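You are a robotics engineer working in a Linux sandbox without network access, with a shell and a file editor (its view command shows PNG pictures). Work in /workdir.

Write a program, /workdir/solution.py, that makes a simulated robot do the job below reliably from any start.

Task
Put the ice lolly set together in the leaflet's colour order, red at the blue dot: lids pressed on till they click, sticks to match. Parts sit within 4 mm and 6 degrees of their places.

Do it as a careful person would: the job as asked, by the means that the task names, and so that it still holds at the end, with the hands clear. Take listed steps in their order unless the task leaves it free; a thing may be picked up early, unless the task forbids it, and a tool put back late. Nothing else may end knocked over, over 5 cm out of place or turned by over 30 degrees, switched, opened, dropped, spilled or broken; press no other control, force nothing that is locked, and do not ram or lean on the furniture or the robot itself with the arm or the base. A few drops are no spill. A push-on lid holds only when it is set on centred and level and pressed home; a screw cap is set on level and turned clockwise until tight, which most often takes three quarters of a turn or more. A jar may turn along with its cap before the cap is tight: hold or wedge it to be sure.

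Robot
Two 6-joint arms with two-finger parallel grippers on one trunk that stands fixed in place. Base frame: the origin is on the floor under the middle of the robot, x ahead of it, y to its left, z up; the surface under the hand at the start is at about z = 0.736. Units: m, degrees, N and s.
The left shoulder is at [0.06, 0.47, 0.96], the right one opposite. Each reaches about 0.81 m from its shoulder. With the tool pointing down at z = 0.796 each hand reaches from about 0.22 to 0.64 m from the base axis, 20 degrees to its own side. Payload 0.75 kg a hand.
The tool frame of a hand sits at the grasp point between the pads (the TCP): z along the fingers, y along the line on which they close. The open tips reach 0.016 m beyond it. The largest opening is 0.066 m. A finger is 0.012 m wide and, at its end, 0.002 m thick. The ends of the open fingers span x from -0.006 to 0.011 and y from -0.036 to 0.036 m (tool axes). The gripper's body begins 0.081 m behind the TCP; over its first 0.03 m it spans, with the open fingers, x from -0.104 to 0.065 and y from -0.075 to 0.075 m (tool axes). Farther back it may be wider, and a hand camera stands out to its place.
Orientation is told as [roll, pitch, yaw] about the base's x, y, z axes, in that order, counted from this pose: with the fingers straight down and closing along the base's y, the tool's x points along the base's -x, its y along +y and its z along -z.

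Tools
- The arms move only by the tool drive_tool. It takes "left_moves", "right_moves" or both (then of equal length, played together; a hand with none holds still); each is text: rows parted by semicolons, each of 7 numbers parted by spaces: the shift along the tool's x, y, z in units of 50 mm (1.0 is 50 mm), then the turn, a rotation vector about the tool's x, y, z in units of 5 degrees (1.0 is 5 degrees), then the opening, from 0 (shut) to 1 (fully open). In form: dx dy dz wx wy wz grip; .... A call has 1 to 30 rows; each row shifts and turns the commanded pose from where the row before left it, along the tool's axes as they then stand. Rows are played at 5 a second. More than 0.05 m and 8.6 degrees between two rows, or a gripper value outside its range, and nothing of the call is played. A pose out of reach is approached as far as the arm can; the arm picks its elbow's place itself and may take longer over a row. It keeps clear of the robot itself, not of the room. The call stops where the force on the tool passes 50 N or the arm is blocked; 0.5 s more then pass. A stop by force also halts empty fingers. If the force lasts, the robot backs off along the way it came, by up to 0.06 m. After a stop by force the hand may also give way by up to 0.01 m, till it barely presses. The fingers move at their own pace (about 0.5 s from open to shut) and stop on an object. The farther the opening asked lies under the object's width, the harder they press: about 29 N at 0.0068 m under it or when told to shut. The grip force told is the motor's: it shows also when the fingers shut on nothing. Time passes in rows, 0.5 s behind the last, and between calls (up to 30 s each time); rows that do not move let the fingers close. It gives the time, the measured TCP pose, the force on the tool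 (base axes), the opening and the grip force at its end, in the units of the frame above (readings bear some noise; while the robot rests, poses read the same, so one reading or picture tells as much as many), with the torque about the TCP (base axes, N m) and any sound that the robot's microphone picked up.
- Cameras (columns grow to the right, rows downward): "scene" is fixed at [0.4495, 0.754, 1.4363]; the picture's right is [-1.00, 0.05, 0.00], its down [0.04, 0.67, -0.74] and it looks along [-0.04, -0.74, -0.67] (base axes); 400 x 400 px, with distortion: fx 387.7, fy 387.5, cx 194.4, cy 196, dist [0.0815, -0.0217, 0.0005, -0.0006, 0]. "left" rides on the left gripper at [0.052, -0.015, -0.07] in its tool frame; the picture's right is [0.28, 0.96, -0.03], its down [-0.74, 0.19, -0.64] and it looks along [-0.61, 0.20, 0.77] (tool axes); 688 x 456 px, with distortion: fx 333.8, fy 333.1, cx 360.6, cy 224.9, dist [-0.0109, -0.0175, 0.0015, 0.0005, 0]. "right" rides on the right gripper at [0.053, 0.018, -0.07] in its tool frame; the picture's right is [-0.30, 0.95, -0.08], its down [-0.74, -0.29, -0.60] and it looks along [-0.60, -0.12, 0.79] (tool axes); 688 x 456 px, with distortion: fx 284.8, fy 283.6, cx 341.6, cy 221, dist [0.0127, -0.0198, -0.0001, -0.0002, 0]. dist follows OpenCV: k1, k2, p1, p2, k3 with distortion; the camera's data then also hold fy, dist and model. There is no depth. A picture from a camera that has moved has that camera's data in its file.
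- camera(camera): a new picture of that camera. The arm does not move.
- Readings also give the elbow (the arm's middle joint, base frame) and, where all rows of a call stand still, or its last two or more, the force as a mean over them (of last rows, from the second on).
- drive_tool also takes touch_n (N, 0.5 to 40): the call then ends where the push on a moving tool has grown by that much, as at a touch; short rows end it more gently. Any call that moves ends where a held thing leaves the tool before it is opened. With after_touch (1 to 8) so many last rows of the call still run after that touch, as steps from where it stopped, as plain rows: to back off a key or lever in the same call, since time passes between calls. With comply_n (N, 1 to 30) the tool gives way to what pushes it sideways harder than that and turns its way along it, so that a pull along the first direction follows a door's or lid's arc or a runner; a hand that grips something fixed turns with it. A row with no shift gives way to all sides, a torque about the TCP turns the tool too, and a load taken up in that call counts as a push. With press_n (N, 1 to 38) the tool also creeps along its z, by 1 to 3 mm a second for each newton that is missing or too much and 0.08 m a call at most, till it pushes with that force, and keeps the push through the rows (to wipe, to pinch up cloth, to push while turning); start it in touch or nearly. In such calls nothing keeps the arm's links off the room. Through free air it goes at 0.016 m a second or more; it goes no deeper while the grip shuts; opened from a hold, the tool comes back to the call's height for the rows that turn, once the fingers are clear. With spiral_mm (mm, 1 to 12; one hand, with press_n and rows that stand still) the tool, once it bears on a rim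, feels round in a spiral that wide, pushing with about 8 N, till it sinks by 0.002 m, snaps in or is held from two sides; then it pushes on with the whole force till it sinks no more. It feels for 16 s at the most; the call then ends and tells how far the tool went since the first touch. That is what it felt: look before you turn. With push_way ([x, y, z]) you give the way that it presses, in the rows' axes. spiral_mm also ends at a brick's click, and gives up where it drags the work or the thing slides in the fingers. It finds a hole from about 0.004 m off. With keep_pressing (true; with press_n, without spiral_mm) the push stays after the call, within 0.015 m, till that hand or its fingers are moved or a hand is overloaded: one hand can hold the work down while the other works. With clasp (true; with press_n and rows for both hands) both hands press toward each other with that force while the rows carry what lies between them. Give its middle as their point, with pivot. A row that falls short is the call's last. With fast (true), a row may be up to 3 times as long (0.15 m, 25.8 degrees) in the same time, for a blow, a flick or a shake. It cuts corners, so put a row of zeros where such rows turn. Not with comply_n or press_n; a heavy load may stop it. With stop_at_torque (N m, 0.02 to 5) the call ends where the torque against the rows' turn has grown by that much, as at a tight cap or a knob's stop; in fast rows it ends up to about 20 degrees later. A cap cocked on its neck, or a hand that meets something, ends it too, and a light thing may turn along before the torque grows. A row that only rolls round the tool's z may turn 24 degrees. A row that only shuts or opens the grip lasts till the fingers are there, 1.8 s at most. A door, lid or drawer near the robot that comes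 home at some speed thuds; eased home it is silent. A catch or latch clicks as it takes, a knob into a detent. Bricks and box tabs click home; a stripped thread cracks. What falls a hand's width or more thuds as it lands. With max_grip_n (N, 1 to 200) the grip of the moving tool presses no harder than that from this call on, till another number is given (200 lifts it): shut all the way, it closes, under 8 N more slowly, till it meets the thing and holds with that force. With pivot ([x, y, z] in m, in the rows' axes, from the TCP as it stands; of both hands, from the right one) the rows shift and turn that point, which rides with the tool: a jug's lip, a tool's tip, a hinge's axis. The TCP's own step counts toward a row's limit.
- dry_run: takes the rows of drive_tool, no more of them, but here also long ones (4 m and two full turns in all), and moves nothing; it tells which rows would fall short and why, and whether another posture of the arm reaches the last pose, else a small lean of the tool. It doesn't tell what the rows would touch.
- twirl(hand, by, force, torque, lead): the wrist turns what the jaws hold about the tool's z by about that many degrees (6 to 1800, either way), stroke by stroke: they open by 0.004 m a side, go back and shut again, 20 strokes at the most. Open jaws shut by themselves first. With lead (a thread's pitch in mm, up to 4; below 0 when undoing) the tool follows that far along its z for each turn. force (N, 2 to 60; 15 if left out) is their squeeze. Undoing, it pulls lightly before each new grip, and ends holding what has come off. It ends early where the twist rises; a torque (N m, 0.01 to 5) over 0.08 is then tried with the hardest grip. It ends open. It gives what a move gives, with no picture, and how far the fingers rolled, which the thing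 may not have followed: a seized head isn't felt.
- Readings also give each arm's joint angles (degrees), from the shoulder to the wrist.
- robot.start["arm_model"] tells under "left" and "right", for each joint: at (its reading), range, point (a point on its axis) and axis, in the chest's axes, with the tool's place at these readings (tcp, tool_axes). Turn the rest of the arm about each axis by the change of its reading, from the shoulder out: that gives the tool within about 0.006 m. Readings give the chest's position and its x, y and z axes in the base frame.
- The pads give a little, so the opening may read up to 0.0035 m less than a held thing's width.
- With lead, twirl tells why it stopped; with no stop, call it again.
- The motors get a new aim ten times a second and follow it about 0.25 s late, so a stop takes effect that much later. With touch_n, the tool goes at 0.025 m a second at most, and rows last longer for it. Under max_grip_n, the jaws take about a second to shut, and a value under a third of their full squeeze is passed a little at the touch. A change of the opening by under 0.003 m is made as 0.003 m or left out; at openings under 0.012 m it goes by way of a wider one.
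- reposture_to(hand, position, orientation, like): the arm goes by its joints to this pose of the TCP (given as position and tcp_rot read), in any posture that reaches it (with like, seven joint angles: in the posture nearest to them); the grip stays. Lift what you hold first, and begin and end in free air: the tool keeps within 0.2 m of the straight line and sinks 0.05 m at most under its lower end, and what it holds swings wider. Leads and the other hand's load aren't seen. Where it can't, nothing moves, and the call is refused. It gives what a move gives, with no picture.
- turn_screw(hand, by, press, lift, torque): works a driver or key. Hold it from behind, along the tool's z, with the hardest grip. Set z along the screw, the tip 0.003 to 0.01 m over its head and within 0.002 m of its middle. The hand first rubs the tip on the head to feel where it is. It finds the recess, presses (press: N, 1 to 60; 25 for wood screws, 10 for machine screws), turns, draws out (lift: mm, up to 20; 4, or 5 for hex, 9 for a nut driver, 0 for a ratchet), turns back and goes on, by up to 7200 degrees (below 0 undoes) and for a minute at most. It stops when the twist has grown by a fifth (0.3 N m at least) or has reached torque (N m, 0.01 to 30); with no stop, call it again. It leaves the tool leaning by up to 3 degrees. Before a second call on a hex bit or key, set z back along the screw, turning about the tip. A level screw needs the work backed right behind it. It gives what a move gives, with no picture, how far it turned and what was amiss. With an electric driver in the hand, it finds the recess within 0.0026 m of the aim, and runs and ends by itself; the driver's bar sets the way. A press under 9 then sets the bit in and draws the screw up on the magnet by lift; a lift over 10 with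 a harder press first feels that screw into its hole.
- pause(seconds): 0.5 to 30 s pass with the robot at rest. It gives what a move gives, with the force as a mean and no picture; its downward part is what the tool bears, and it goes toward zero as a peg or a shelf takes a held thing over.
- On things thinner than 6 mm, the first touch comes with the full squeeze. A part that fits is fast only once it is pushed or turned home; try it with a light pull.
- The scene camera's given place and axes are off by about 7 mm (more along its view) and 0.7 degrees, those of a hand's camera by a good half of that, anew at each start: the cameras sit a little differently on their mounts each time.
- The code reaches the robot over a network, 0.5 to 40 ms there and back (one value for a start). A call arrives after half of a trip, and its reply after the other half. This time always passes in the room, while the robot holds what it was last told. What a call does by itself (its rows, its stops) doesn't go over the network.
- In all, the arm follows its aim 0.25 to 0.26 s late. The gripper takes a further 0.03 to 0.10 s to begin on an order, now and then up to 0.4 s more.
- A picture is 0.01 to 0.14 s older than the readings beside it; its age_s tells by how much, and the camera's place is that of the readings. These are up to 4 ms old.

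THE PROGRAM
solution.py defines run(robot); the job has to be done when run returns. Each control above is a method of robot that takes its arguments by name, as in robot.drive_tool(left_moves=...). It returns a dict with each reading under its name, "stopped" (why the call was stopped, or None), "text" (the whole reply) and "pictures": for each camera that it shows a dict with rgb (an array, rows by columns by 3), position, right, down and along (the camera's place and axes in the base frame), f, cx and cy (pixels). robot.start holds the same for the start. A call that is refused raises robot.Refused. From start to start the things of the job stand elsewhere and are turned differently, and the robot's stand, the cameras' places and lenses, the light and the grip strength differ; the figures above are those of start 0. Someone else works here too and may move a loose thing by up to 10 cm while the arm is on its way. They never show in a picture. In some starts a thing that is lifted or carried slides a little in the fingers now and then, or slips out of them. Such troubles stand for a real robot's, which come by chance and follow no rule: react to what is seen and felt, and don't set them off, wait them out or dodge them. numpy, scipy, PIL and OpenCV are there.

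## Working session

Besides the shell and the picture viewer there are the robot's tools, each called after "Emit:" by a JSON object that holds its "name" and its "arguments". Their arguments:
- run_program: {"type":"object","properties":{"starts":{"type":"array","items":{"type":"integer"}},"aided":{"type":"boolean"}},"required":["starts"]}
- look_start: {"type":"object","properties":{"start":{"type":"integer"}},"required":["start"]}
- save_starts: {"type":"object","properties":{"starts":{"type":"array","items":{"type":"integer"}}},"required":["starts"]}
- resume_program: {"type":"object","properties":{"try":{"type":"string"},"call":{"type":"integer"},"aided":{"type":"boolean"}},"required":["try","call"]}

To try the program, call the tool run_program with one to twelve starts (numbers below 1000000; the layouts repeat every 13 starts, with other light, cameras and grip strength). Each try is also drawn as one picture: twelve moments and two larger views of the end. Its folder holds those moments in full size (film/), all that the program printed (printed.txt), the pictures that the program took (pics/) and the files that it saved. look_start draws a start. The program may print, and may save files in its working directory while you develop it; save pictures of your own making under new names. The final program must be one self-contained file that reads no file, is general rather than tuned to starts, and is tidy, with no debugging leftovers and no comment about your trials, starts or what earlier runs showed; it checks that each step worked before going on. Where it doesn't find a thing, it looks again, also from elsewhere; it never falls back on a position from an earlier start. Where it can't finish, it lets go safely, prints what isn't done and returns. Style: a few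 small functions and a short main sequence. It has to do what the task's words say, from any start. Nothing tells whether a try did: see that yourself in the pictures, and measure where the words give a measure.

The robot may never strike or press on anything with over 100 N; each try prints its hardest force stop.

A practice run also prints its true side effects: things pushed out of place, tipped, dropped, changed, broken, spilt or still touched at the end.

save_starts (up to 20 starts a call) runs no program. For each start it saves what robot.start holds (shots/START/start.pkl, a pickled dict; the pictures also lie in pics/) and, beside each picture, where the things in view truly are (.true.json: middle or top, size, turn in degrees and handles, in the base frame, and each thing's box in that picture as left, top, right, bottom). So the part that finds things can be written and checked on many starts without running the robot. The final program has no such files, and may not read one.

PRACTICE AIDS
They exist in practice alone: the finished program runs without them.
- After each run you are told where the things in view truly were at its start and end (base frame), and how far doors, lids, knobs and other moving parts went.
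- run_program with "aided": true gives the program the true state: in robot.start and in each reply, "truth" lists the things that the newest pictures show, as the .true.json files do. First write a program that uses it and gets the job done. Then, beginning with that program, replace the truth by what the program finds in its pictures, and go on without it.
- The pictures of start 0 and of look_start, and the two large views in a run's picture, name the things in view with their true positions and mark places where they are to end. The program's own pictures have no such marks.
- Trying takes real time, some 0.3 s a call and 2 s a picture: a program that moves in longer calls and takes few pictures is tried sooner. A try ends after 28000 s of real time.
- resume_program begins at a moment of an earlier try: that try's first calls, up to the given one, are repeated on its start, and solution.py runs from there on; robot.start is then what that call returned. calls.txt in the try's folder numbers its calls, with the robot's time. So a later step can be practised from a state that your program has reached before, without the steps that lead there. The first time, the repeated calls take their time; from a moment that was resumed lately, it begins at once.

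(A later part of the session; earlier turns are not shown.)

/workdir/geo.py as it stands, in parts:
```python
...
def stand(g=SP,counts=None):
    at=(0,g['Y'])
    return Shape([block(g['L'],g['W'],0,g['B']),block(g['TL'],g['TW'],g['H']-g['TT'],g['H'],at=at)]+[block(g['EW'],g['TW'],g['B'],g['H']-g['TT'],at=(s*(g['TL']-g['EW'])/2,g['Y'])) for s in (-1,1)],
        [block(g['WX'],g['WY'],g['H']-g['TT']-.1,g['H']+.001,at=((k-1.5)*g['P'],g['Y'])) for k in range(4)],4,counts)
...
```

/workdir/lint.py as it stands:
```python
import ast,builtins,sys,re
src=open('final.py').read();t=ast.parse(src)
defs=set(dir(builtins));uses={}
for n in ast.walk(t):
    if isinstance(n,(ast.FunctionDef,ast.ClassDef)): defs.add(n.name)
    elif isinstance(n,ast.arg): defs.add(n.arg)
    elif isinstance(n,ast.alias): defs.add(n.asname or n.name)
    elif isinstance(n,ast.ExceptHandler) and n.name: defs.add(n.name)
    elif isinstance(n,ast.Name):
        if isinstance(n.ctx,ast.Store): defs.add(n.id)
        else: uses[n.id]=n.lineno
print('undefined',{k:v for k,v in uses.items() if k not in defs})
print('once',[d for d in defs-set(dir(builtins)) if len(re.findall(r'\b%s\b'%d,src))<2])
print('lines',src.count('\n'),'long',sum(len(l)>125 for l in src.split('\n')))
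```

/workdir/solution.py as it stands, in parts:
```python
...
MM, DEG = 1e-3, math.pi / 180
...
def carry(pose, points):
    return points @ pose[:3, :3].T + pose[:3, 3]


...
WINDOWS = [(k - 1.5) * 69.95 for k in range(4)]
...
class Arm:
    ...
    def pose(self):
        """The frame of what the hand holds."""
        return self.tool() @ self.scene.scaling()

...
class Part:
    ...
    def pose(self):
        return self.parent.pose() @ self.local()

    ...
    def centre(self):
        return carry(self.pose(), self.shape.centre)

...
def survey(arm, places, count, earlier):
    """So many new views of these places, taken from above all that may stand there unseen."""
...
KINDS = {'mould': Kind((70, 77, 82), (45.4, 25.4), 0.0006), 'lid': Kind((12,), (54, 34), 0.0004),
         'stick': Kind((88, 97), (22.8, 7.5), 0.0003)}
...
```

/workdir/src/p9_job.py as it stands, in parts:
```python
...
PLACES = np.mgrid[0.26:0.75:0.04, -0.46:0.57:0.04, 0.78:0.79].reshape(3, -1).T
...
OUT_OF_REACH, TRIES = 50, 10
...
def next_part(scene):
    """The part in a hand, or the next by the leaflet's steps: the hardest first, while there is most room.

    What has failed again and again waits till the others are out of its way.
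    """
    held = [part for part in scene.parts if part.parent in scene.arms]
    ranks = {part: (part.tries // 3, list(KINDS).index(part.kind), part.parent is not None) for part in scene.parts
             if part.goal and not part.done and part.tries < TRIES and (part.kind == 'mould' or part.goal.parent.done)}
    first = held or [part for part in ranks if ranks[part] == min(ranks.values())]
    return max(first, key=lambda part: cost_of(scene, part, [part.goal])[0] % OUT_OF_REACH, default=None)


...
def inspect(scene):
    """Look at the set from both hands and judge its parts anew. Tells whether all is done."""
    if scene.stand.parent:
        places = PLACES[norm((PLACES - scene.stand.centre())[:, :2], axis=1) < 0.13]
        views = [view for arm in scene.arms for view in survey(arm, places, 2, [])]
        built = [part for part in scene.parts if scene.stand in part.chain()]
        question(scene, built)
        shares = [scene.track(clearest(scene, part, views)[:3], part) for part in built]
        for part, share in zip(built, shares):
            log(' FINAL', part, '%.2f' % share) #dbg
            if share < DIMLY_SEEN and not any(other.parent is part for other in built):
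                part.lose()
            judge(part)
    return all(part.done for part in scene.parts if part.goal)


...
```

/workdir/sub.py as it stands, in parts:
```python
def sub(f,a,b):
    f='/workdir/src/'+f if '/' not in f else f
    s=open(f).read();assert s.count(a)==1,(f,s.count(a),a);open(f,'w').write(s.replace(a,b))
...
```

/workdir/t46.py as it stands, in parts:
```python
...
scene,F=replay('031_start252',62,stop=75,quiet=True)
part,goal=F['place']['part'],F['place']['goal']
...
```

View /workdir/tmp/m.png

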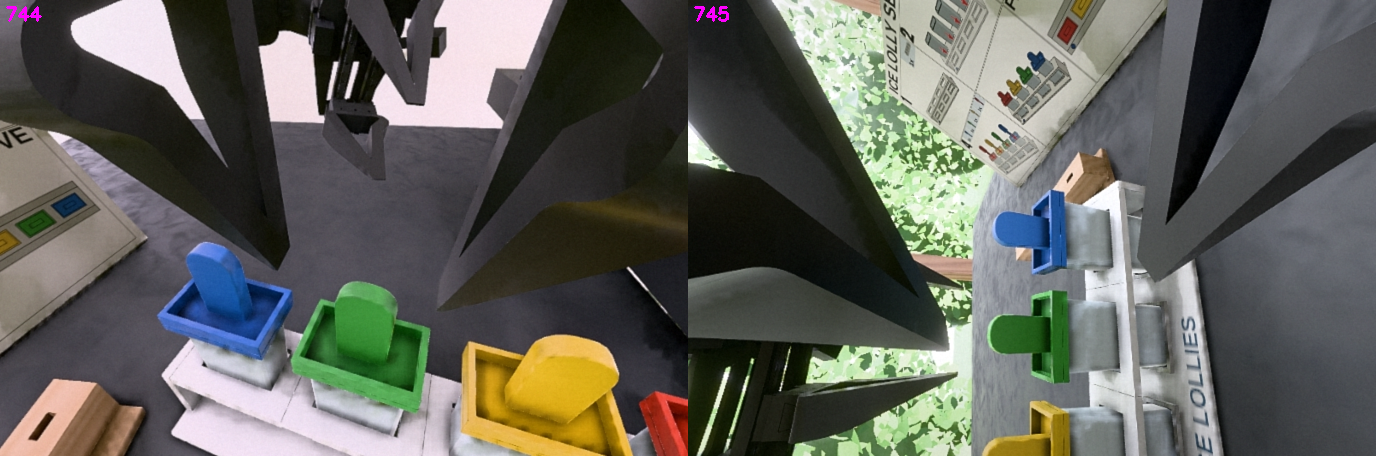

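```bash
cd /workdir && cat > e1.py <<'E'
from sub import sub
sub('p9_job.py','''    What has failed again and again waits till the others are out of its way.
''','''    What has failed waits for the others of its step, and as a last resort till all are out of its way.
''')
sub('p9_job.py','''    ranks = {part: (part.tries // 3, list(KINDS).index(part.kind), part.parent is not None) for part in scene.parts
             if part.goal and not part.done and part.tries < TRIES and (part.kind == 'mould' or part.goal.parent.done)}
''','''    due = [part for part in scene.parts if part.goal and not part.done and part.tries < TRIES]
    ranks = {part: (part.tries > 7, list(KINDS).index(part.kind), part.tries // 3, part.parent is not None)
             for part in due if part.kind == 'mould' or part.goal.parent.done}
''')
sub('p9_job.py','''        places = PLACES[norm((PLACES - scene.stand.centre())[:, :2], axis=1) < 0.13]
        views = [view for arm in scene.arms for view in survey(arm, places, 2, [])]
''','''        views, places = [], carry(scene.stand.pose(), np.array([(x, 0, z) for x in WINDOWS for z in (50, 110)]) * MM)
        for arm in scene.arms:
            views += survey(arm, places, 2, views)
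''')
E
python3 e1.py && python3 build.py && python3 lint.py && awk 'length>120' solution.py | wc -l && python3 build.py dev go && cat sm.sh && sh lg.sh 038_start260 0 2000 'FINAL' | head -20
```

```text
undefined {}
once ['__str__', 'run']
lines 1700 long 0
0
for r in runs/$1_*; do echo "== $r snaps $(grep -c 'snap' $r/log.txt) pecks $(grep -c 'PECK' $r/log.txt) maxpeck $(grep PECK $r/log.txt | awk '{print $3}' | sort -n | tail -1) tamp $(grep -c TAMP $r/log.txt) moves $(grep -c MOVE $r/log.txt) $(grep -E "SEARCH|TROUBLE|gone|explore" $r/log.txt | sed 's/white //; s/explore True//; s/\(\.[0-9][0-9]\)[0-9]*/\1/' | tr '\n' ';')"; grep TEXT $r/log.txt | grep -v snap | cut -c1-200; done
#60 explore True 22 1.0613799919008011
#60  dot [0.00 3.20]
#60  leaflet 0.65 ['red', 'yellow', 'green', 'blue'] [ 673.74 -109.52] [ -7.51 -28.01]
#60  found wood holder on table [542.82  84.54 761.75] [ 0.00 -0.00  1.00] 0.72
#60  found red lid on table [ 505.54 -210.57  750.56] [-0.00 -0.00  1.00] 0.98
#60  found yellow lid on table [299.68 -84.79 750.35] [ 0.00 -0.00  1.00] 0.89
#60  found green lid on table [ 374.82 -219.39  749.83] [-0.00  0.00  1.00] 0.95
#60  found blue lid on table [555.45 -84.17 750.03] [ 0.00 -0.00  1.00] 0.90
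#60  found red stick on wood holder [545.48 162.97 805.52] [-0.01  0.03  1.00] 0.89
#60  found green stick on wood holder [544.52   3.34 804.19] [0.00 0.03 1.00] 0.91
#60  found blue stick on wood holder [545.12 109.05 805.45] [-0.00  0.04  1.00] 0.96
#60  found white mould on table [575.35 260.28 785.05] [-0.01 -0.00  1.00] 0.91
#60  found white mould on table [479.37 311.63 784.63] [ 0.00 -0.00  1.00] 0.86
#60  found white mould on table [493.76 401.66 783.99] [ 0.00 -0.00  1.00] 0.91
#60  found white mould on table [392.81 358.52 783.60] [-0.00 -0.00  1.00] 0.90
#60 SEARCH yellow stick 0.12
#78  found yellow stick on wood holder [546.06  56.54 802.33] [-0.00  0.04  1.00] 0.99
#78 CHECKPOINT cpu 43 [34.17 28.00] [251.20  50.00]
#78 MOVE white mould ls+12 0
#81   pic 81 l mould:0.98/0/224 mould:0.98/0/224
```

Emit:
{"name": "run_program", "arguments": {"starts": [283,285,286,287,288,289,290,291,292,293,294,297]}}

```text
start 283: the program ran to its end; ended at 1006 s after 839 calls; force stops 0; side effects: none; picture: runs/040_start283/film.png
truly, at the start (base frame, m): lolly stand middle [0.393, -0.071, 0.768], turned -82.0 degrees; lolly mould middle [0.377, 0.194, 0.785], turned -65.0 degrees; red lolly stick middle [0.596, 0.039, 0.805], turned -93.0 degrees; lolly mould middle [0.42, 0.403, 0.785], turned 101.0 degrees; yellow lolly stick middle [0.59, -0.062, 0.805], turned -93.0 degrees; lolly mould middle [0.498, 0.167, 0.785], turned 27.0 degrees; green lolly stick middle [0.596, -0.012, 0.805], turned -93.0 degrees; lolly mould middle [0.502, 0.278, 0.785], turned 127.0 degrees; blue lolly stick middle [0.586, 0.087, 0.805], turned -91.0 degrees; red drip lid middle [0.352, -0.345, 0.751], turned -13.0 degrees; yellow drip lid middle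 [0.593, -0.157, 0.751], turned -30.0 degrees; green drip lid middle [0.674, -0.287, 0.751], turned 53.0 degrees; blue drip lid middle [0.542, -0.297, 0.751], turned -163.0 degrees; stick holder middle [0.596, 0.014, 0.762], turned -93.0 degrees
truly, at the end (base frame, m): lolly stand middle [0.387, -0.065, 0.768], turned -82.0 degrees; lolly mould middle [0.382, -0.03, 0.79], turned -82.0 degrees; red lolly stick middle [0.372, 0.04, 0.825], turned -80.0 degrees; lolly mould middle [0.401, -0.17, 0.79], turned 98.0 degrees; yellow lolly stick middle [0.382, -0.03, 0.825], turned -83.0 degrees; lolly mould middle [0.391, -0.101, 0.79], turned -82.0 degrees; green lolly stick middle [0.391, -0.101, 0.825], turned -81.0 degrees; lolly mould middle [0.372, 0.04, 0.79], turned 98.0 degrees; blue lolly stick middle [0.401, -0.17, 0.825], turned -81.0 degrees; red drip lid middle [0.372, 0.04, 0.836], turned -80.0 degrees; yellow drip lid middle [0.382, -0.03, 0.836], turned -82.0 degrees; green drip lid middle [0.391, -0.101, 0.836], turned 99.0 degrees; blue drip lid middle [0.401, -0.17, 0.836], turned -81.0 degrees
The lolly set is put together.

start 285: the program ran to its end; ended at 998 s after 776 calls; force stops 0; side effects: none; picture: runs/040_start285/film.png
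truly, at the start (base frame, m): lolly stand middle [0.371, 0.028, 0.762], turned -13.0 degrees; lolly mould middle [0.612, 0.436, 0.779], turned 60.0 degrees; red lolly stick middle [0.573, 0.093, 0.798], turned 91.0 degrees; lolly mould middle [0.439, 0.215, 0.779], turned 13.0 degrees; yellow lolly stick middle [0.573, 0.044, 0.798], turned -89.0 degrees; lolly mould middle [0.505, 0.2, 0.779], turned -94.0 degrees; green lolly stick middle [0.571, 0.193, 0.798], turned -89.0 degrees; lolly mould middle [0.507, 0.332, 0.779], turned -150.0 degrees; blue lolly stick middle [0.569, 0.143, 0.798], turned 91.0 degrees; red drip lid middle [0.535, -0.14, 0.745], turned 174.0 degrees; yellow drip lid middle [0.555, -0.074, 0.745], turned 169.0 degrees; green drip lid middle [0.5, -0.236, 0.745], turned 67.0 degrees; blue drip lid middle [0.394, -0.202, 0.745], turned -171.0 degrees; stick holder middle [0.571, 0.118, 0.756], turned -89.0 degrees
truly, at the end (base frame, m): lolly stand middle [0.362, 0.023, 0.762], turned -12.0 degrees; lolly mould middle [0.327, 0.031, 0.784], turned -12.0 degrees; red lolly stick middle [0.26, 0.047, 0.818], turned -12.0 degrees; lolly mould middle [0.395, 0.016, 0.784], turned -12.0 degrees; yellow lolly stick middle [0.327, 0.031, 0.818], turned 168.0 degrees; lolly mould middle [0.26, 0.046, 0.784], turned 168.0 degrees; green lolly stick middle [0.395, 0.015, 0.818], turned 169.0 degrees; lolly mould middle [0.463, 0.002, 0.784], turned 168.0 degrees; blue lolly stick middle [0.463, 0.002, 0.818], turned 169.0 degrees; red drip lid middle [0.26, 0.046, 0.829], turned 168.0 degrees; yellow drip lid middle [0.327, 0.031, 0.829], turned -13.0 degrees; green drip lid middle [0.395, 0.016, 0.829], turned -13.0 degrees; blue drip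 lid middle [0.463, 0.002, 0.829], turned 169.0 degrees
yellow lid: the yellow lid is not where it was
yellow lid: the yellow lid is not to be seen in the fingers
yellow lid: the yellow lid is not to be seen in the fingers
The lolly set is put together.

start 286: the program ran to its end; ended at 882 s after 674 calls; force stops 0; side effects: none; picture: runs/040_start286/film.png
truly, at the start (base frame, m): lolly stand middle [0.361, 0.069, 0.763], turned -76.0 degrees; lolly mould middle [0.495, 0.403, 0.782], turned -5.0 degrees; red lolly stick middle [0.548, 0.163, 0.802], turned -91.0 degrees; lolly mould middle [0.576, 0.263, 0.782], turned 148.0 degrees; yellow lolly stick middle [0.546, 0.057, 0.802], turned -91.0 degrees; lolly mould middle [0.394, 0.359, 0.782], turned -9.0 degrees; green lolly stick middle [0.545, 0.004, 0.802], turned -91.0 degrees; lolly mould middle [0.481, 0.313, 0.782], turned 172.0 degrees; blue lolly stick middle [0.547, 0.11, 0.802], turned -91.0 degrees; red drip lid middle [0.505, -0.21, 0.745], turned 46.0 degrees; yellow drip lid middle [0.301, -0.084, 0.745], turned -168.0 degrees; green drip lid middle [0.376, -0.219, 0.745], turned -9.0 degrees; blue drip lid middle [0.556, -0.083, 0.745], turned 3.0 degrees; stick holder middle [0.545, 0.084, 0.757], turned -91.0 degrees
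truly, at the end (base frame, m): lolly stand middle [0.358, 0.075, 0.763], turned -75.0 degrees; lolly mould middle [0.366, 0.04, 0.787], turned -75.0 degrees; red lolly stick middle [0.329, 0.183, 0.824], turned -75.0 degrees; lolly mould middle [0.386, -0.033, 0.787], turned 105.0 degrees; yellow lolly stick middle [0.347, 0.111, 0.824], turned -74.0 degrees; lolly mould middle [0.348, 0.111, 0.787], turned -75.0 degrees; green lolly stick middle [0.366, 0.04, 0.824], turned -76.0 degrees; lolly mould middle [0.329, 0.184, 0.787], turned 105.0 degrees; blue lolly stick middle [0.386, -0.033, 0.824], turned -75.0 degrees; red drip lid middle [0.329, 0.184, 0.835], turned 105.0 degrees; yellow drip lid middle [0.348, 0.111, 0.835], turned -74.0 degrees; green drip lid middle [0.366, 0.04, 0.835], turned 105.0 degrees; blue drip lid middle [0.386, -0.033, 0.835], turned 105.0 degrees
The lolly set is put together.

start 287: the program ran to its end; ended at 933 s after 799 calls; force stops 0; side effects: none; picture: runs/040_start287/film.png
truly, at the start (base frame, m): lolly stand middle [0.393, -0.069, 0.758], turned -38.0 degrees; lolly mould middle [0.477, 0.062, 0.775], turned 50.0 degrees; red lolly stick middle [0.579, -0.124, 0.794], turned -79.0 degrees; lolly mould middle [0.414, 0.159, 0.775], turned 104.0 degrees; yellow lolly stick middle [0.602, -0.22, 0.794], turned -79.0 degrees; lolly mould middle [0.584, 0.28, 0.775], turned 173.0 degrees; green lolly stick middle [0.575, -0.174, 0.794], turned -69.0 degrees; lolly mould middle [0.464, 0.301, 0.775], turned -9.0 degrees; blue lolly stick middle [0.573, -0.076, 0.794], turned -79.0 degrees; red drip lid middle [0.504, -0.349, 0.742], turned -2.0 degrees; yellow drip lid middle [0.401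, -0.292, 0.742], turned -161.0 degrees; green drip lid middle [0.38, -0.39, 0.742], turned -43.0 degrees; blue drip lid middle [0.594, -0.303, 0.742], turned -177.0 degrees; stick holder middle [0.586, -0.148, 0.752], turned -79.0 degrees
truly, at the end (base frame, m): lolly stand middle [0.385, -0.071, 0.758], turned -38.0 degrees; lolly mould middle [0.466, -0.133, 0.78], turned -38.0 degrees; red lolly stick middle [0.304, -0.008, 0.814], turned -38.0 degrees; lolly mould middle [0.304, -0.008, 0.78], turned 142.0 degrees; yellow lolly stick middle [0.357, -0.049, 0.814], turned -37.0 degrees; lolly mould middle [0.412, -0.092, 0.78], turned 142.0 degrees; green lolly stick middle [0.412, -0.092, 0.814], turned -37.0 degrees; lolly mould middle [0.358, -0.049, 0.78], turned -38.0 degrees; blue lolly stick middle [0.466, -0.133, 0.814], turned -38.0 degrees; red drip lid middle [0.304, -0.008, 0.824], turned 142.0 degrees; yellow drip lid middle [0.358, -0.049, 0.824], turned -37.0 degrees; green drip lid middle [0.412, -0.092, 0.824], turned 143.0 degrees; blue drip lid middle [0.466, -0.133, 0.824], turned 141.0 degrees
green lid: the green lid is not where it was
The lolly set is put together.

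start 288: the program ran to its end; ended at 971 s after 826 calls; force stops 0; side effects: none; picture: runs/040_start288/film.png
truly, at the start (base frame, m): lolly stand middle [0.398, 0.048, 0.766], turned -154.0 degrees; lolly mould middle [0.489, 0.434, 0.785], turned -65.0 degrees; red lolly stick middle [0.627, 0.098, 0.805], turned -97.0 degrees; lolly mould middle [0.341, 0.274, 0.785], turned 66.0 degrees; yellow lolly stick middle [0.624, 0.045, 0.805], turned 83.0 degrees; lolly mould middle [0.411, 0.382, 0.785], turned 94.0 degrees; green lolly stick middle [0.637, 0.151, 0.805], turned -97.0 degrees; lolly mould middle [0.477, 0.335, 0.785], turned 93.0 degrees; blue lolly stick middle [0.615, -0.008, 0.805], turned 83.0 degrees; red drip lid middle [0.667, -0.314, 0.748], turned -26.0 degrees; yellow drip lid middle [0.584, -0.173, 0.748], turned 113.0 degrees; green drip lid middle [0.374, -0.233, 0.748], turned -152.0 degrees; blue drip lid middle [0.476, -0.276, 0.748], turned -100.0 degrees; stick holder middle [0.626, 0.071, 0.759], turned -97.0 degrees
truly, at the end (base frame, m): lolly stand middle [0.393, 0.047, 0.766], turned -154.0 degrees; lolly mould middle [0.426, 0.064, 0.79], turned 26.0 degrees; red lolly stick middle [0.492, 0.098, 0.827], turned -153.0 degrees; lolly mould middle [0.493, 0.097, 0.79], turned 26.0 degrees; yellow lolly stick middle [0.425, 0.064, 0.827], turned 26.0 degrees; lolly mould middle [0.359, 0.03, 0.79], turned 27.0 degrees; green lolly stick middle [0.359, 0.03, 0.827], turned -153.0 degrees; lolly mould middle [0.292, -0.002, 0.79], turned 26.0 degrees; blue lolly stick middle [0.292, -0.002, 0.827], turned 26.0 degrees; red drip lid middle [0.493, 0.097, 0.838], turned 28.0 degrees; yellow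 drip lid middle [0.426, 0.064, 0.838], turned 27.0 degrees; green drip lid middle [0.359, 0.03, 0.838], turned -153.0 degrees; blue drip lid middle [0.292, -0.002, 0.838], turned -154.0 degrees
The lolly set is put together.

start 289: the program ran to its end; ended at 905 s after 773 calls; force stops 0; side effects: none; picture: runs/040_start289/film.png
truly, at the start (base frame, m): lolly stand middle [0.339, -0.087, 0.771], turned 86.0 degrees; lolly mould middle [0.5, 0.235, 0.787], turned 114.0 degrees; red lolly stick middle [0.576, 0.025, 0.806], turned -105.0 degrees; lolly mould middle [0.457, 0.305, 0.787], turned -40.0 degrees; yellow lolly stick middle [0.553, -0.069, 0.806], turned -105.0 degrees; lolly mould middle [0.661, 0.168, 0.787], turned -165.0 degrees; green lolly stick middle [0.591, 0.07, 0.806], turned -105.0 degrees; lolly mould middle [0.688, 0.291, 0.787], turned 35.0 degrees; blue lolly stick middle [0.566, -0.023, 0.806], turned -105.0 degrees; red drip lid middle [0.605, -0.257, 0.755], turned 154.0 degrees; yellow drip lid middle [0.429, -0.375, 0.755], turned -103.0 degrees; green drip lid middle [0.527, -0.295, 0.755], turned -168.0 degrees; blue drip lid middle [0.477, -0.202, 0.755], turned -110.0 degrees
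truly, at the end (base frame, m): lolly stand middle [0.338, -0.086, 0.771], turned 86.0 degrees; lolly mould middle [0.344, 0.014, 0.792], turned 86.0 degrees; red lolly stick middle [0.332, -0.187, 0.826], turned -91.0 degrees; lolly mould middle [0.34, -0.053, 0.792], turned -94.0 degrees; yellow lolly stick middle [0.335, -0.12, 0.826], turned -93.0 degrees; lolly mould middle [0.335, -0.12, 0.792], turned 86.0 degrees; green lolly stick middle [0.34, -0.053, 0.826], turned -93.0 degrees; lolly mould middle [0.331, -0.187, 0.792], turned -94.0 degrees; blue lolly stick middle [0.344, 0.014, 0.826], turned -94.0 degrees; red drip lid middle [0.331, -0.187, 0.836], turned -92.0 degrees; yellow drip lid middle [0.335, -0.12, 0.836], turned -93.0 degrees; green drip lid middle [0.34, -0.053, 0.836], turned -93.0 degrees; blue drip lid middle [0.344, 0.014, 0.836], turned -94.0 degrees
The lolly set is put together.

start 290: the program ran to its end; ended at 1044 s after 907 calls; force stops 0; side effects: none; picture: runs/040_start290/film.png
truly, at the start (base frame, m): lolly stand middle [0.377, 0.064, 0.756], turned -89.0 degrees; lolly mould middle [0.662, 0.074, 0.773], turned -87.0 degrees; red lolly stick middle [0.542, 0.072, 0.793], turned 77.0 degrees; lolly mould middle [0.492, 0.346, 0.773], turned 164.0 degrees; yellow lolly stick middle [0.55, 0.019, 0.793], turned -99.0 degrees; lolly mould middle [0.628, 0.296, 0.773], turned -168.0 degrees; green lolly stick middle [0.575, 0.166, 0.793], turned -99.0 degrees; lolly mould middle [0.538, 0.26, 0.773], turned -157.0 degrees; blue lolly stick middle [0.564, 0.117, 0.793], turned 81.0 degrees; red drip lid middle [0.451, -0.197, 0.739], turned -111.0 degrees; yellow drip lid middle [0.568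, -0.176, 0.739], turned 98.0 degrees; green drip lid middle [0.581, -0.296, 0.739], turned 41.0 degrees; blue drip lid middle [0.51, -0.092, 0.739], turned 111.0 degrees; stick holder middle [0.561, 0.093, 0.75], turned -99.0 degrees
truly, at the end (base frame, m): lolly stand middle [0.374, 0.06, 0.756], turned -87.0 degrees; lolly mould middle [0.373, 0.095, 0.778], turned -87.0 degrees; red lolly stick middle [0.369, 0.165, 0.813], turned 93.0 degrees; lolly mould middle [0.376, 0.025, 0.778], turned 93.0 degrees; yellow lolly stick middle [0.372, 0.095, 0.813], turned -87.0 degrees; lolly mould middle [0.379, -0.043, 0.778], turned 93.0 degrees; green lolly stick middle [0.375, 0.026, 0.813], turned -87.0 degrees; lolly mould middle [0.369, 0.165, 0.778], turned -87.0 degrees; blue lolly stick middle [0.38, -0.043, 0.813], turned 92.0 degrees; red drip lid middle [0.369, 0.165, 0.823], turned -87.0 degrees; yellow drip lid middle [0.373, 0.095, 0.823], turned 94.0 degrees; green drip lid middle [0.376, 0.025, 0.823], turned 93.0 degrees; blue drip lid middle [0.379, -0.043, 0.823], turned 93.0 degrees
The lolly set is put together.

start 291: the program ran to its end; ended at 991 s after 755 calls; force stops 0; side effects: none; picture: runs/040_start291/film.png
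truly, at the start (base frame, m): lolly stand middle [0.408, -0.062, 0.771], turned 97.0 degrees; lolly mould middle [0.38, 0.119, 0.788], turned -153.0 degrees; red lolly stick middle [0.597, -0.03, 0.807], turned 86.0 degrees; lolly mould middle [0.423, 0.259, 0.788], turned -15.0 degrees; yellow lolly stick middle [0.594, -0.08, 0.807], turned -94.0 degrees; lolly mould middle [0.526, 0.059, 0.788], turned -107.0 degrees; green lolly stick middle [0.603, 0.068, 0.807], turned -94.0 degrees; lolly mould middle [0.529, 0.186, 0.788], turned -25.0 degrees; blue lolly stick middle [0.597, 0.019, 0.807], turned 86.0 degrees; red drip lid middle [0.55, -0.143, 0.754], turned 11.0 degrees; yellow drip lid middle [0.712, -0.251, 0.754], turned 134.0 degrees; green drip lid middle [0.298, -0.212, 0.754], turned 138.0 degrees; blue drip lid middle [0.423, -0.308, 0.754], turned 49.0 degrees; stick holder middle [0.597, -0.006, 0.765], turned -94.0 degrees; leaflet middle [0.766, 0.055, 0.878], turned -83.0 degrees
truly, at the end (base frame, m): lolly stand middle [0.399, -0.069, 0.771], turned 97.0 degrees; lolly mould middle [0.411, -0.172, 0.793], turned -83.0 degrees; red lolly stick middle [0.411, -0.172, 0.827], turned 96.0 degrees; lolly mould middle [0.395, -0.034, 0.793], turned -84.0 degrees; yellow lolly stick middle [0.403, -0.103, 0.827], turned -82.0 degrees; lolly mould middle [0.388, 0.034, 0.793], turned -83.0 degrees; green lolly stick middle [0.396, -0.035, 0.827], turned -83.0 degrees; lolly mould middle [0.403, -0.103, 0.793], turned -83.0 degrees; blue lolly stick middle [0.388, 0.034, 0.827], turned 97.0 degrees; red drip lid middle [0.411, -0.172, 0.838], turned 95.0 degrees; yellow drip lid middle [0.403, -0.103, 0.838], turned 98.0 degrees; green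 drip lid middle [0.395, -0.034, 0.838], turned -84.0 degrees; blue drip lid middle [0.388, 0.034, 0.838], turned 97.0 degrees
green lid: the green lid is not where it was
The lolly set is put together.

start 292: the program ran to its end; ended at 985 s after 807 calls; force stops 0; side effects: none; picture: runs/040_start292/film.png
truly, at the start (base frame, m): lolly stand middle [0.3, 0.089, 0.763], turned -82.0 degrees; lolly mould middle [0.43, 0.296, 0.78], turned -76.0 degrees; red lolly stick middle [0.523, -0.005, 0.798], turned 125.0 degrees; lolly mould middle [0.6, 0.452, 0.78], turned -81.0 degrees; yellow lolly stick middle [0.55, -0.044, 0.798], turned -55.0 degrees; lolly mould middle [0.452, 0.38, 0.78], turned -114.0 degrees; green lolly stick middle [0.47, 0.072, 0.798], turned -55.0 degrees; lolly mould middle [0.547, 0.213, 0.78], turned 115.0 degrees; blue lolly stick middle [0.494, 0.032, 0.798], turned 125.0 degrees; red drip lid middle [0.538, -0.154, 0.748], turned 25.0 degrees; yellow drip lid middle [0.678, -0.196, 0.748], turned -34.0 degrees; green drip lid middle [0.564, -0.277, 0.748], turned -59.0 degrees; blue drip lid middle [0.468, -0.226, 0.748], turned 95.0 degrees; stick holder middle [0.509, 0.013, 0.758], turned -55.0 degrees; leaflet middle [0.76, 0.161, 0.877], turned -88.0 degrees
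truly, at the end (base frame, m): lolly stand middle [0.296, 0.093, 0.763], turned -82.0 degrees; lolly mould middle [0.31, -0.004, 0.784], turned -82.0 degrees; red lolly stick middle [0.282, 0.19, 0.817], turned 98.0 degrees; lolly mould middle [0.291, 0.125, 0.784], turned -82.0 degrees; yellow lolly stick middle [0.291, 0.125, 0.817], turned -82.0 degrees; lolly mould middle [0.281, 0.19, 0.784], turned 98.0 degrees; green lolly stick middle [0.3, 0.061, 0.817], turned -81.0 degrees; lolly mould middle [0.3, 0.061, 0.784], turned 98.0 degrees; blue lolly stick middle [0.31, -0.004, 0.817], turned 100.0 degrees; red drip lid middle [0.281, 0.19, 0.827], turned 99.0 degrees; yellow drip lid middle [0.291, 0.125, 0.827], turned 98.0 degrees; green drip lid middle [0.3, 0.061, 0.827], turned 100.0 degrees; blue drip lid middle [0.31, -0.004, 0.827], turned 99.0 degrees
The lolly set is put together.

start 293: the program ran to its end; ended at 3656 s after 2619 calls; force stops 0; side effects: none; picture: runs/040_start293/film.png
truly, at the start (base frame, m): lolly stand middle [0.422, 0.107, 0.76], turned -39.0 degrees; lolly mould middle [0.39, 0.314, 0.777], turned 13.0 degrees; red lolly stick middle [0.612, 0.064, 0.795], turned 100.0 degrees; lolly mould middle [0.4, 0.44, 0.777], turned -168.0 degrees; yellow lolly stick middle [0.592, 0.158, 0.795], turned 100.0 degrees; lolly mould middle [0.52, 0.294, 0.777], turned -61.0 degrees; green lolly stick middle [0.583, 0.205, 0.795], turned -78.0 degrees; lolly mould middle [0.558, 0.518, 0.777], turned -139.0 degrees; blue lolly stick middle [0.603, 0.112, 0.795], turned -80.0 degrees; red drip lid middle [0.481, -0.234, 0.744], turned -80.0 degrees; yellow drip lid middle [0.539, -0.103, 0.744],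 turned -6.0 degrees; green drip lid middle [0.399, -0.066, 0.744], turned -113.0 degrees; blue drip lid middle [0.588, -0.226, 0.744], turned 59.0 degrees; stick holder middle [0.597, 0.135, 0.754], turned -80.0 degrees; leaflet middle [0.771, 0.111, 0.868], turned -86.0 degrees
truly, at the end (base frame, m): lolly stand middle [0.371, 0.243, 0.76], turned -36.0 degrees; lolly mould middle [0.29, 0.302, 0.781], turned -36.0 degrees; red lolly stick middle [0.29, 0.301, 0.815], turned -36.0 degrees; lolly mould middle [0.398, 0.223, 0.781], turned 144.0 degrees; yellow lolly stick middle [0.398, 0.223, 0.815], turned 143.0 degrees; lolly mould middle [0.344, 0.262, 0.781], turned -36.0 degrees; green lolly stick middle [0.249, 0.181, 0.74], turned 38.0 degrees; lolly mould middle [0.453, 0.183, 0.781], turned 144.0 degrees; blue lolly stick middle [0.453, 0.182, 0.815], turned 144.0 degrees; red drip lid middle [0.29, 0.302, 0.825], turned -35.0 degrees; yellow drip lid middle [0.344, 0.262, 0.825], turned -36.0 degrees; green drip lid middle [0.398, 0.223, 0.825], turned -37.0 degrees; blue drip lid middle [0.453, 0.183, 0.825], turned 144.0 degrees
blue stick: the blue stick is not where it was
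blue stick: there is no way to bring the blue stick to its place
green stick: the green lid is not to be seen
green stick: the green lid is not to be seen
green stick: the green stick is not to be seen in the fingers
red stick: the left arm is not where it should be
green stick: the green lid is not to be seen
green stick: the green lid is not to be seen
green stick: the green lid is not to be seen
green stick: the green stick is not where it was
green stick: the green lid is not to be seen
green stick: the green stick does not go in
green stick: the green stick does not go in
yellow stick: the yellow stick is not where it was
yellow stick: there is no way to bring the yellow stick to its place
yellow stick: the fingers missed the yellow stick
yellow stick: the yellow stick was not found
green stick: the green lid is not to be seen
green stick: the green stick is not to be seen in the fingers
green stick: the left arm is not where it should be
green stick: the green lid is not to be seen
yellow stick: the fingers missed the yellow stick
yellow stick: the yellow stick was not found
green stick: the green lid is not to be seen
green stick: the fingers missed the green stick
Not done: yellow stick, green stick

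start 294: the program ran to its end; ended at 1199 s after 902 calls; force stops 0; side effects: none; picture: runs/040_start294/film.png
truly, at the start (base frame, m): lolly stand middle [0.36, 0.057, 0.769], turned -47.0 degrees; lolly mould middle [0.557, 0.271, 0.787], turned 53.0 degrees; red lolly stick middle [0.596, 0.062, 0.807], turned -94.0 degrees; lolly mould middle [0.348, 0.337, 0.787], turned -33.0 degrees; yellow lolly stick middle [0.589, -0.041, 0.807], turned -94.0 degrees; lolly mould middle [0.504, 0.349, 0.787], turned -12.0 degrees; green lolly stick middle [0.6, 0.113, 0.807], turned -94.0 degrees; lolly mould middle [0.528, 0.201, 0.787], turned -133.0 degrees; blue lolly stick middle [0.593, 0.01, 0.807], turned -94.0 degrees; red drip lid middle [0.436, -0.223, 0.753], turned 149.0 degrees; yellow drip lid middle [0.653, -0.128, 0.753], turned -75.0 degrees; green drip lid middle [0.567, -0.194, 0.753], turned 35.0 degrees; blue drip lid middle [0.361, -0.276, 0.753], turned -26.0 degrees; stick holder middle [0.596, 0.036, 0.763], turned -94.0 degrees
truly, at the end (base frame, m): lolly stand middle [0.357, 0.063, 0.769], turned -46.0 degrees; lolly mould middle [0.332, 0.089, 0.793], turned -47.0 degrees; red lolly stick middle [0.282, 0.142, 0.828], turned 134.0 degrees; lolly mould middle [0.382, 0.036, 0.793], turned -46.0 degrees; yellow lolly stick middle [0.332, 0.089, 0.828], turned -47.0 degrees; lolly mould middle [0.431, -0.014, 0.793], turned -46.0 degrees; green lolly stick middle [0.382, 0.036, 0.828], turned -48.0 degrees; lolly mould middle [0.282, 0.142, 0.793], turned 134.0 degrees; blue lolly stick middle [0.432, -0.014, 0.828], turned -47.0 degrees; red drip lid middle [0.282, 0.142, 0.839], turned 134.0 degrees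; yellow drip lid middle [0.332, 0.089, 0.839], turned -47.0 degrees; green drip lid middle [0.382, 0.036, 0.839], turned 134.0 degrees; blue drip lid middle [0.431, -0.014, 0.839], turned 134.0 degrees
red lid: the right arm cannot reach there
red lid: the red lid is not where it was
The lolly set is put together.

start 297: the program ran to its end; ended at 949 s after 718 calls; force stops 0; side effects: none; picture: runs/040_start297/film.png
truly, at the start (base frame, m): lolly stand middle [0.345, 0.155, 0.776], turned -30.0 degrees; lolly mould middle [0.362, 0.354, 0.795], turned 22.0 degrees; red lolly stick middle [0.575, 0.133, 0.816], turned -85.0 degrees; lolly mould middle [0.575, 0.265, 0.795], turned 86.0 degrees; yellow lolly stick middle [0.585, 0.026, 0.816], turned -85.0 degrees; lolly mould middle [0.66, 0.167, 0.795], turned -180.0 degrees; green lolly stick middle [0.574, 0.187, 0.816], turned -85.0 degrees; lolly mould middle [0.643, 0.23, 0.795], turned -75.0 degrees; blue lolly stick middle [0.583, 0.08, 0.816], turned -85.0 degrees; red drip lid middle [0.358, -0.04, 0.758], turned 159.0 degrees; yellow drip lid middle [0.561, -0.052, 0.758], turned -20.0 degrees; green drip lid middle [0.587, -0.183, 0.758], turned 25.0 degrees; blue drip lid middle [0.49, -0.247, 0.758], turned 90.0 degrees; stick holder middle [0.579, 0.107, 0.769], turned -85.0 degrees
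truly, at the end (base frame, m): lolly stand middle [0.336, 0.163, 0.776], turned -31.0 degrees; lolly mould middle [0.239, 0.221, 0.8], turned -31.0 degrees; red lolly stick middle [0.239, 0.221, 0.837], turned -28.0 degrees; lolly mould middle [0.304, 0.182, 0.8], turned 150.0 degrees; yellow lolly stick middle [0.304, 0.182, 0.837], turned -29.0 degrees; lolly mould middle [0.433, 0.106, 0.8], turned 149.0 degrees; green lolly stick middle [0.37, 0.144, 0.837], turned -29.0 degrees; lolly mould middle [0.369, 0.144, 0.8], turned -31.0 degrees; blue lolly stick middle [0.433, 0.106, 0.837], turned 149.0 degrees; red drip lid middle [0.239, 0.221, 0.849], turned -30.0 degrees; yellow drip lid middle [0.304, 0.182, 0.849], turned -31.0 degrees; green drip lid middle [0.369, 0.144, 0.849], turned 151.0 degrees; blue drip lid middle [0.433, 0.106, 0.849], turned 149.0 degrees
green lid: the green lid is not where it was
The lolly set is put together.
```

```bash
cd /workdir && grep -E "MOVE|SEARCH|TROUBLE|gone|found|TEXT|TAMP|FINAL" runs/040_start293/log.txt | grep -v "snap" | sed 's/\(\.[0-9]\)[0-9]*/\1/g' | cut -c1-150 | sed -n 14,80p
```

```text
#58 MOVE white mould ls+12 0
#112 MOVE white mould ls+4 0
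#157 MOVE white mould ls+4 0
#190 MOVE white mould ls+4 0
#229 MOVE red lid re+44 0
#275 MOVE green lid re+28 0
#317 MOVE yellow lid re+32 0.3
#424 MOVE blue lid re+29 0.3
#461 MOVE blue stick ls+36 0
#512 TROUBLE the blue stick is not where it was
#522 SEARCH blue stick 0.1
#540  found blue stick on table [571.8 -28.9 739.9] [-0.0  1.0  0.0] 0.9
#540 TROUBLE there is no way to bring the blue stick to its place
#544 MOVE yellow stick ls+20 0
#792 MOVE green stick ls+12 0
#819 TROUBLE the green lid is not to be seen
#828 SEARCH white stand 0.1
#838  found white stand on table [378.1 149.2 758.5] [0.0 0.0 1.0] 0.7
#852 TROUBLE the green lid is not to be seen
#862 SEARCH white stand 0.1
#871  found white stand on table [320.1 194.8 758.4] [ 0.0 -0.0  1.0] 0.8
#877 TROUBLE the green stick is not to be seen in the fingers
#886 MOVE red stick le+60 0
#1069 TROUBLE the left arm is not where it should be
#1083 MOVE red stick le-76 0
#1123 SEARCH green stick 0.1
#1132 SEARCH green stick 0.2
#1152  found green stick on table [379.8 387.5 739.6] [-0.0  1.0  0.0] 0.9
#1152  found blue stick on table [572.5 -30.4 740.1] [0.0 1.0 0.0] 0.9
#1152 MOVE green stick le+68 0
#1174 TROUBLE the green lid is not to be seen
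#1189 SEARCH white stand 0.1
#1197  found white stand on table [297.8 187.8 759.4] [ 0.0 -0.0  1.0] 0.8
#1197 MOVE green stick le-76 0
#1222 TROUBLE the green lid is not to be seen
#1237 SEARCH white stand 0.1
#1245  found white stand on table [328.5 204.9 759.6] [-0.0  0.0  1.0] 0.7
#1245 MOVE green stick le-68 0
#1266 TROUBLE the green lid is not to be seen
#1282 SEARCH white stand 0.1
#1289  found white stand on table [356.0 224.5 759.7] [-0.0  0.0  1.0] 0.8
#1289 MOVE blue stick le-52 0
#1331 MOVE green stick le-76 0
#1336 TROUBLE the green stick is not where it was
#1342 SEARCH green stick 0.1
#1357  found green stick on table [320.4 -67.3 741.2] [-0.0  1.0 -0.0] 1.0
#1357 MOVE green stick le-76 0
#1393 TROUBLE the green lid is not to be seen
#1409 SEARCH white stand 0.1
#1419  found white stand on table [337.1 241.6 760.1] [-0.0 -0.0  1.0] 0.7
#1419 MOVE green stick le-68 0
#1765 TROUBLE the green stick does not go in
#1781 MOVE green stick le-68 0
#2079 TROUBLE the green stick does not go in
#2108  FINAL white stand 0.8
#2108  FINAL white mould nan
#2108  FINAL white mould nan
#2108  FINAL white mould nan
#2108  FINAL white mould nan
#2108  FINAL red lid 1.0
#2108  FINAL yellow lid 1.0
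#2108  FINAL green lid 0.9
#2108  FINAL blue lid 1.0
#2108  FINAL red stick 1.0
#2108  FINAL yellow stick 0.7
#2108  FINAL blue stick 1.0
#2108 MOVE yellow stick ls+4 0
```

View /workdir/runs/040_start293/film.png

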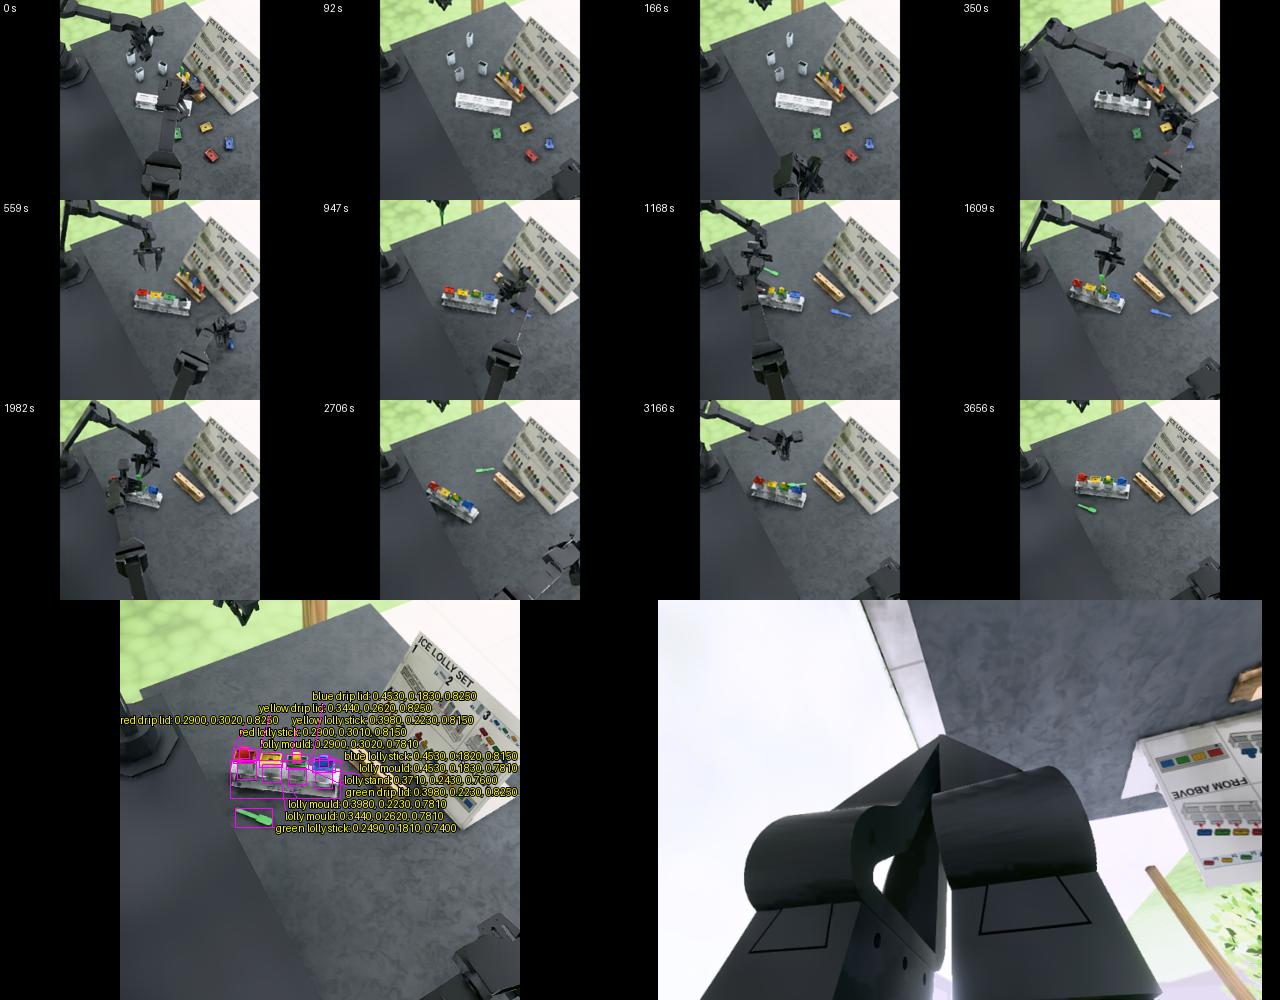

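```bash
cd /workdir && awk '{n=substr($1,2)+0; if (n>=455 && n<=600) print}' runs/040_start293/log.txt | cut -c1-230 | grep -v "^#[0-9]* *trim\|settle" | head -110
```

```text
#461   pic 460 r stand:0.82/3/111 stand:0.84/2/107 mould:- mould:- lid:0.99/0/289 lid:1.00/0/289
#461   pic 461 l stand:0.80/2/208 stand:0.79/6/224 mould:- mould:- lid:1.00/4/295 lid:1.00/4/295
#461  JUDGE white mould [-0.45  0.93 -0.09  0.87  0.63  0.16] True
#461  JUDGE blue lid [-0.05  0.12  0.20  1.18  0.43  0.20] True
#461 CHECKPOINT cpu 67 [110.58 166.00] [377.99 295.00]
#461 MOVE blue stick ls+36 0
#465   pic 465 l holder:1.00/2/71 holder:1.00/0/72 stick:1.00/0/65 stick:1.00/1/65
#468   pic 468 l holder:1.00/0/64 holder:1.00/0/69 stick:0.69/0/80 stick:0.70/1/80
#472  at grasp [ 0.48  0.55 -0.38  0.03  0.14 -0.20]
#473  width 0.0066 0.007217831753621975
#475   nudged blue stick
#475   pic 475 l stick:0.77/3/133 stick:0.94/11/133
#475  in hand [-2.59  0.80 -7.85 -0.32 11.62 -5.93]
#478  observer at 0.27, cos 0.25
#480   pic 479 l stand:0.99/0/49 stand:0.99/0/61 mould:- mould:- lid:0.91/1/246 lid:0.91/1/247 stick:0.86/27/132 stick:0.95/3/131
#480   pic 480 r stand:0.65/7/220 stand:0.77/8/223 mould:- mould:- lid:0.97/4/241 lid:0.97/5/241 stick:0.03/2/157 stick:0.04/6/130
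#480  misfit [ 2.05 -2.52 11.84  0.11 -2.00 -1.61] True
#485   pic 484 l stand:0.99/1/35 stand:0.99/0/35 mould:- mould:- lid:0.90/0/235 lid:0.90/0/235 stick:0.92/2/134 stick:0.98/2/133
#485   pic 485 r stand:0.71/3/205 stand:0.80/8/210 mould:- mould:- lid:1.00/3/235 lid:1.00/3/236 stick:0.06/0/153 stick:0.08/0/154
#485  misfit [-2.57 -0.43  9.14 -0.29  0.66  0.31] True
#503   pic 502 l stand:0.96/0/47 stand:0.97/0/48 mould:- mould:- lid:0.96/0/272 lid:0.96/0/261 stick:0.97/1/133 stick:0.98/1/133
#503   pic 503 r stand:0.72/1/205 stand:0.80/6/209 mould:- mould:- lid:0.93/2/227 lid:0.93/2/228 stick:0.05/0/151 stick:0.05/3/151
#503  misfit [ 0.64  0.25 -0.32 -0.39 -0.59  0.30] True
#503  pre [ 0.64  0.25 -0.30 -0.39 -0.59  0.30]
#506   pic 505 l stand:0.97/1/49 stand:0.97/0/49 mould:- mould:- lid:0.95/1/275 lid:0.96/0/269 stick:0.99/0/123 stick:0.97/11/133
#506   pic 506 r stand:0.73/1/205 stand:0.73/7/208 mould:- mould:- lid:0.88/1/226 lid:0.87/2/228 stick:0.11/0/154 stick:0.93/42/143
#506  misfit [-0.62  0.09 -3.10 -0.34 -0.48  0.61] True
#506  PECK 0 -3.1
#508  down [-1.90 -3.38  6.66 -0.12  0.46  0.28]
#512   pic 511 l stand:0.02/0/94 stand:0.08/7/91 mould:- mould:- lid:0.24/11/231 lid:0.22/11/230 stick:0.39/18/62 stick:0.51/10/63
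#512   pic 512 r stand:0.15/2/205 stand:0.26/0/213 mould:- mould:- lid:0.12/12/190 lid:0.13/12/190 stick:0.00/5/67 stick:0.00/5/66
#512 TROUBLE the blue stick is not where it was
#522 CHECKPOINT cpu 73 [119.23 179.00] [428.82 343.00]
#522 SEARCH blue stick 0.12
#540  found blue stick on table [571.84 -28.94 739.90] [-0.02  1.00  0.00] 0.99
#540 TROUBLE there is no way to bring the blue stick to its place
#544 CHECKPOINT cpu 77 [122.93 185.00] [458.47 359.00]
#544 MOVE yellow stick ls+20 0
#547   pic 547 l holder:0.97/2/100 holder:0.97/0/102 stick:0.91/7/117 stick:0.93/3/115
#550   pic 550 l holder:0.95/0/87 holder:0.97/0/87 stick:0.89/1/111 stick:0.89/3/110
#554  at grasp [ 0.18  0.13  0.68 -0.06  0.19 -0.05]
#555  width 0.0066 0.0072184347157329
#557   pic 557 l stick:0.98/0/120 stick:0.98/0/120
#557  in hand [-0.14 -0.10  0.65 -0.05  0.34  0.10]
#559  observer at 0.21, cos 0.24
#561   pic 560 l stand:0.62/0/177 stand:0.62/0/178 mould:- mould:- lid:0.01/23/258 lid:0.01/23/258 stick:1.00/0/120 stick:1.00/0/120
#561   pic 561 r stand:0.46/6/205 stand:0.48/5/210 mould:- mould:- lid:0.00/3/275 lid:0.00/2/275 stick:0.99/4/117 stick:0.99/4/117
#561  misfit [ 4.36  0.26 18.23 -0.36 -0.11 -0.18] True
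#565   pic 564 l stand:0.64/0/169 stand:0.65/0/169 mould:- mould:- lid:0.00/8/256 lid:0.00/8/256 stick:1.00/0/125 stick:1.00/0/119
#565   pic 565 r stand:0.50/0/197 stand:0.50/3/191 mould:- mould:- lid:0.01/9/255 lid:0.01/9/255 stick:0.99/0/119 stick:0.98/0/119
#565  misfit [ 2.19 -0.77  6.32 -0.43  0.08 -0.29] True
#577   pic 576 l stand:0.62/0/163 stand:0.62/0/168 mould:- mould:- lid:0.00/6/250 lid:0.00/6/250 stick:1.00/0/125 stick:0.97/0/127
#577   pic 577 r stand:0.50/1/196 stand:0.50/8/214 mould:- mould:- lid:0.01/13/249 lid:0.01/13/249 stick:0.97/1/119 stick:0.97/38/119
#577  misfit [-0.53  0.20  2.19 -0.39  0.29 -0.43] True
#577  pre [-0.53  0.20  2.19 -0.39  0.29 -0.43]
#580   pic 579 l stand:0.60/0/159 stand:0.62/0/158 mould:- mould:- lid:0.00/13/257 lid:0.00/13/257 stick:1.00/0/125 stick:1.00/0/122
#580   pic 580 r stand:0.45/2/198 stand:0.52/8/211 mould:- mould:- lid:0.01/16/248 lid:0.01/16/248 stick:1.00/0/109 stick:1.00/0/109
#580  misfit [-2.89  0.04  1.32 -0.38  0.64 -0.51] True
#580  PECK 0 1.3
#583   pic 582 l stand:0.61/0/154 stand:0.62/1/151 mould:- mould:- lid:0.01/14/265 lid:0.01/15/265 stick:1.00/0/125 stick:1.00/0/125
#583   pic 583 r stand:0.50/2/200 stand:0.47/2/195 mould:- mould:- lid:0.01/17/256 lid:0.00/17/255 stick:1.00/2/111 stick:0.99/1/111
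#583  misfit [-4.93  0.18  9.39 -0.23  1.55 -0.47] True
#587   pic 586 l stand:0.61/0/168 stand:0.63/0/159 mould:- mould:- lid:0.00/10/258 lid:0.00/10/258 stick:1.00/0/125 stick:1.00/0/119
#587   pic 587 r stand:0.49/3/199 stand:0.51/3/192 mould:- mould:- lid:0.00/15/255 lid:0.01/15/256 stick:1.00/0/115 stick:1.00/0/115
#587  misfit [-0.56 -0.37  8.23 -0.45  0.33 -0.34] True
#596   pic 595 l stand:0.61/0/166 stand:0.45/7/203 mould:- mould:- lid:0.00/9/259 lid:0.00/9/258 stick:1.00/0/125 stick:0.99/0/124
#596   pic 596 r stand:0.51/2/199 stand:0.49/0/192 mould:- mould:- lid:0.01/14/250 lid:0.01/14/250 stick:0.99/0/111 stick:0.99/2/111
#596  misfit [-0.70 -0.32  1.14 -0.55 -0.17 -0.56] True
```

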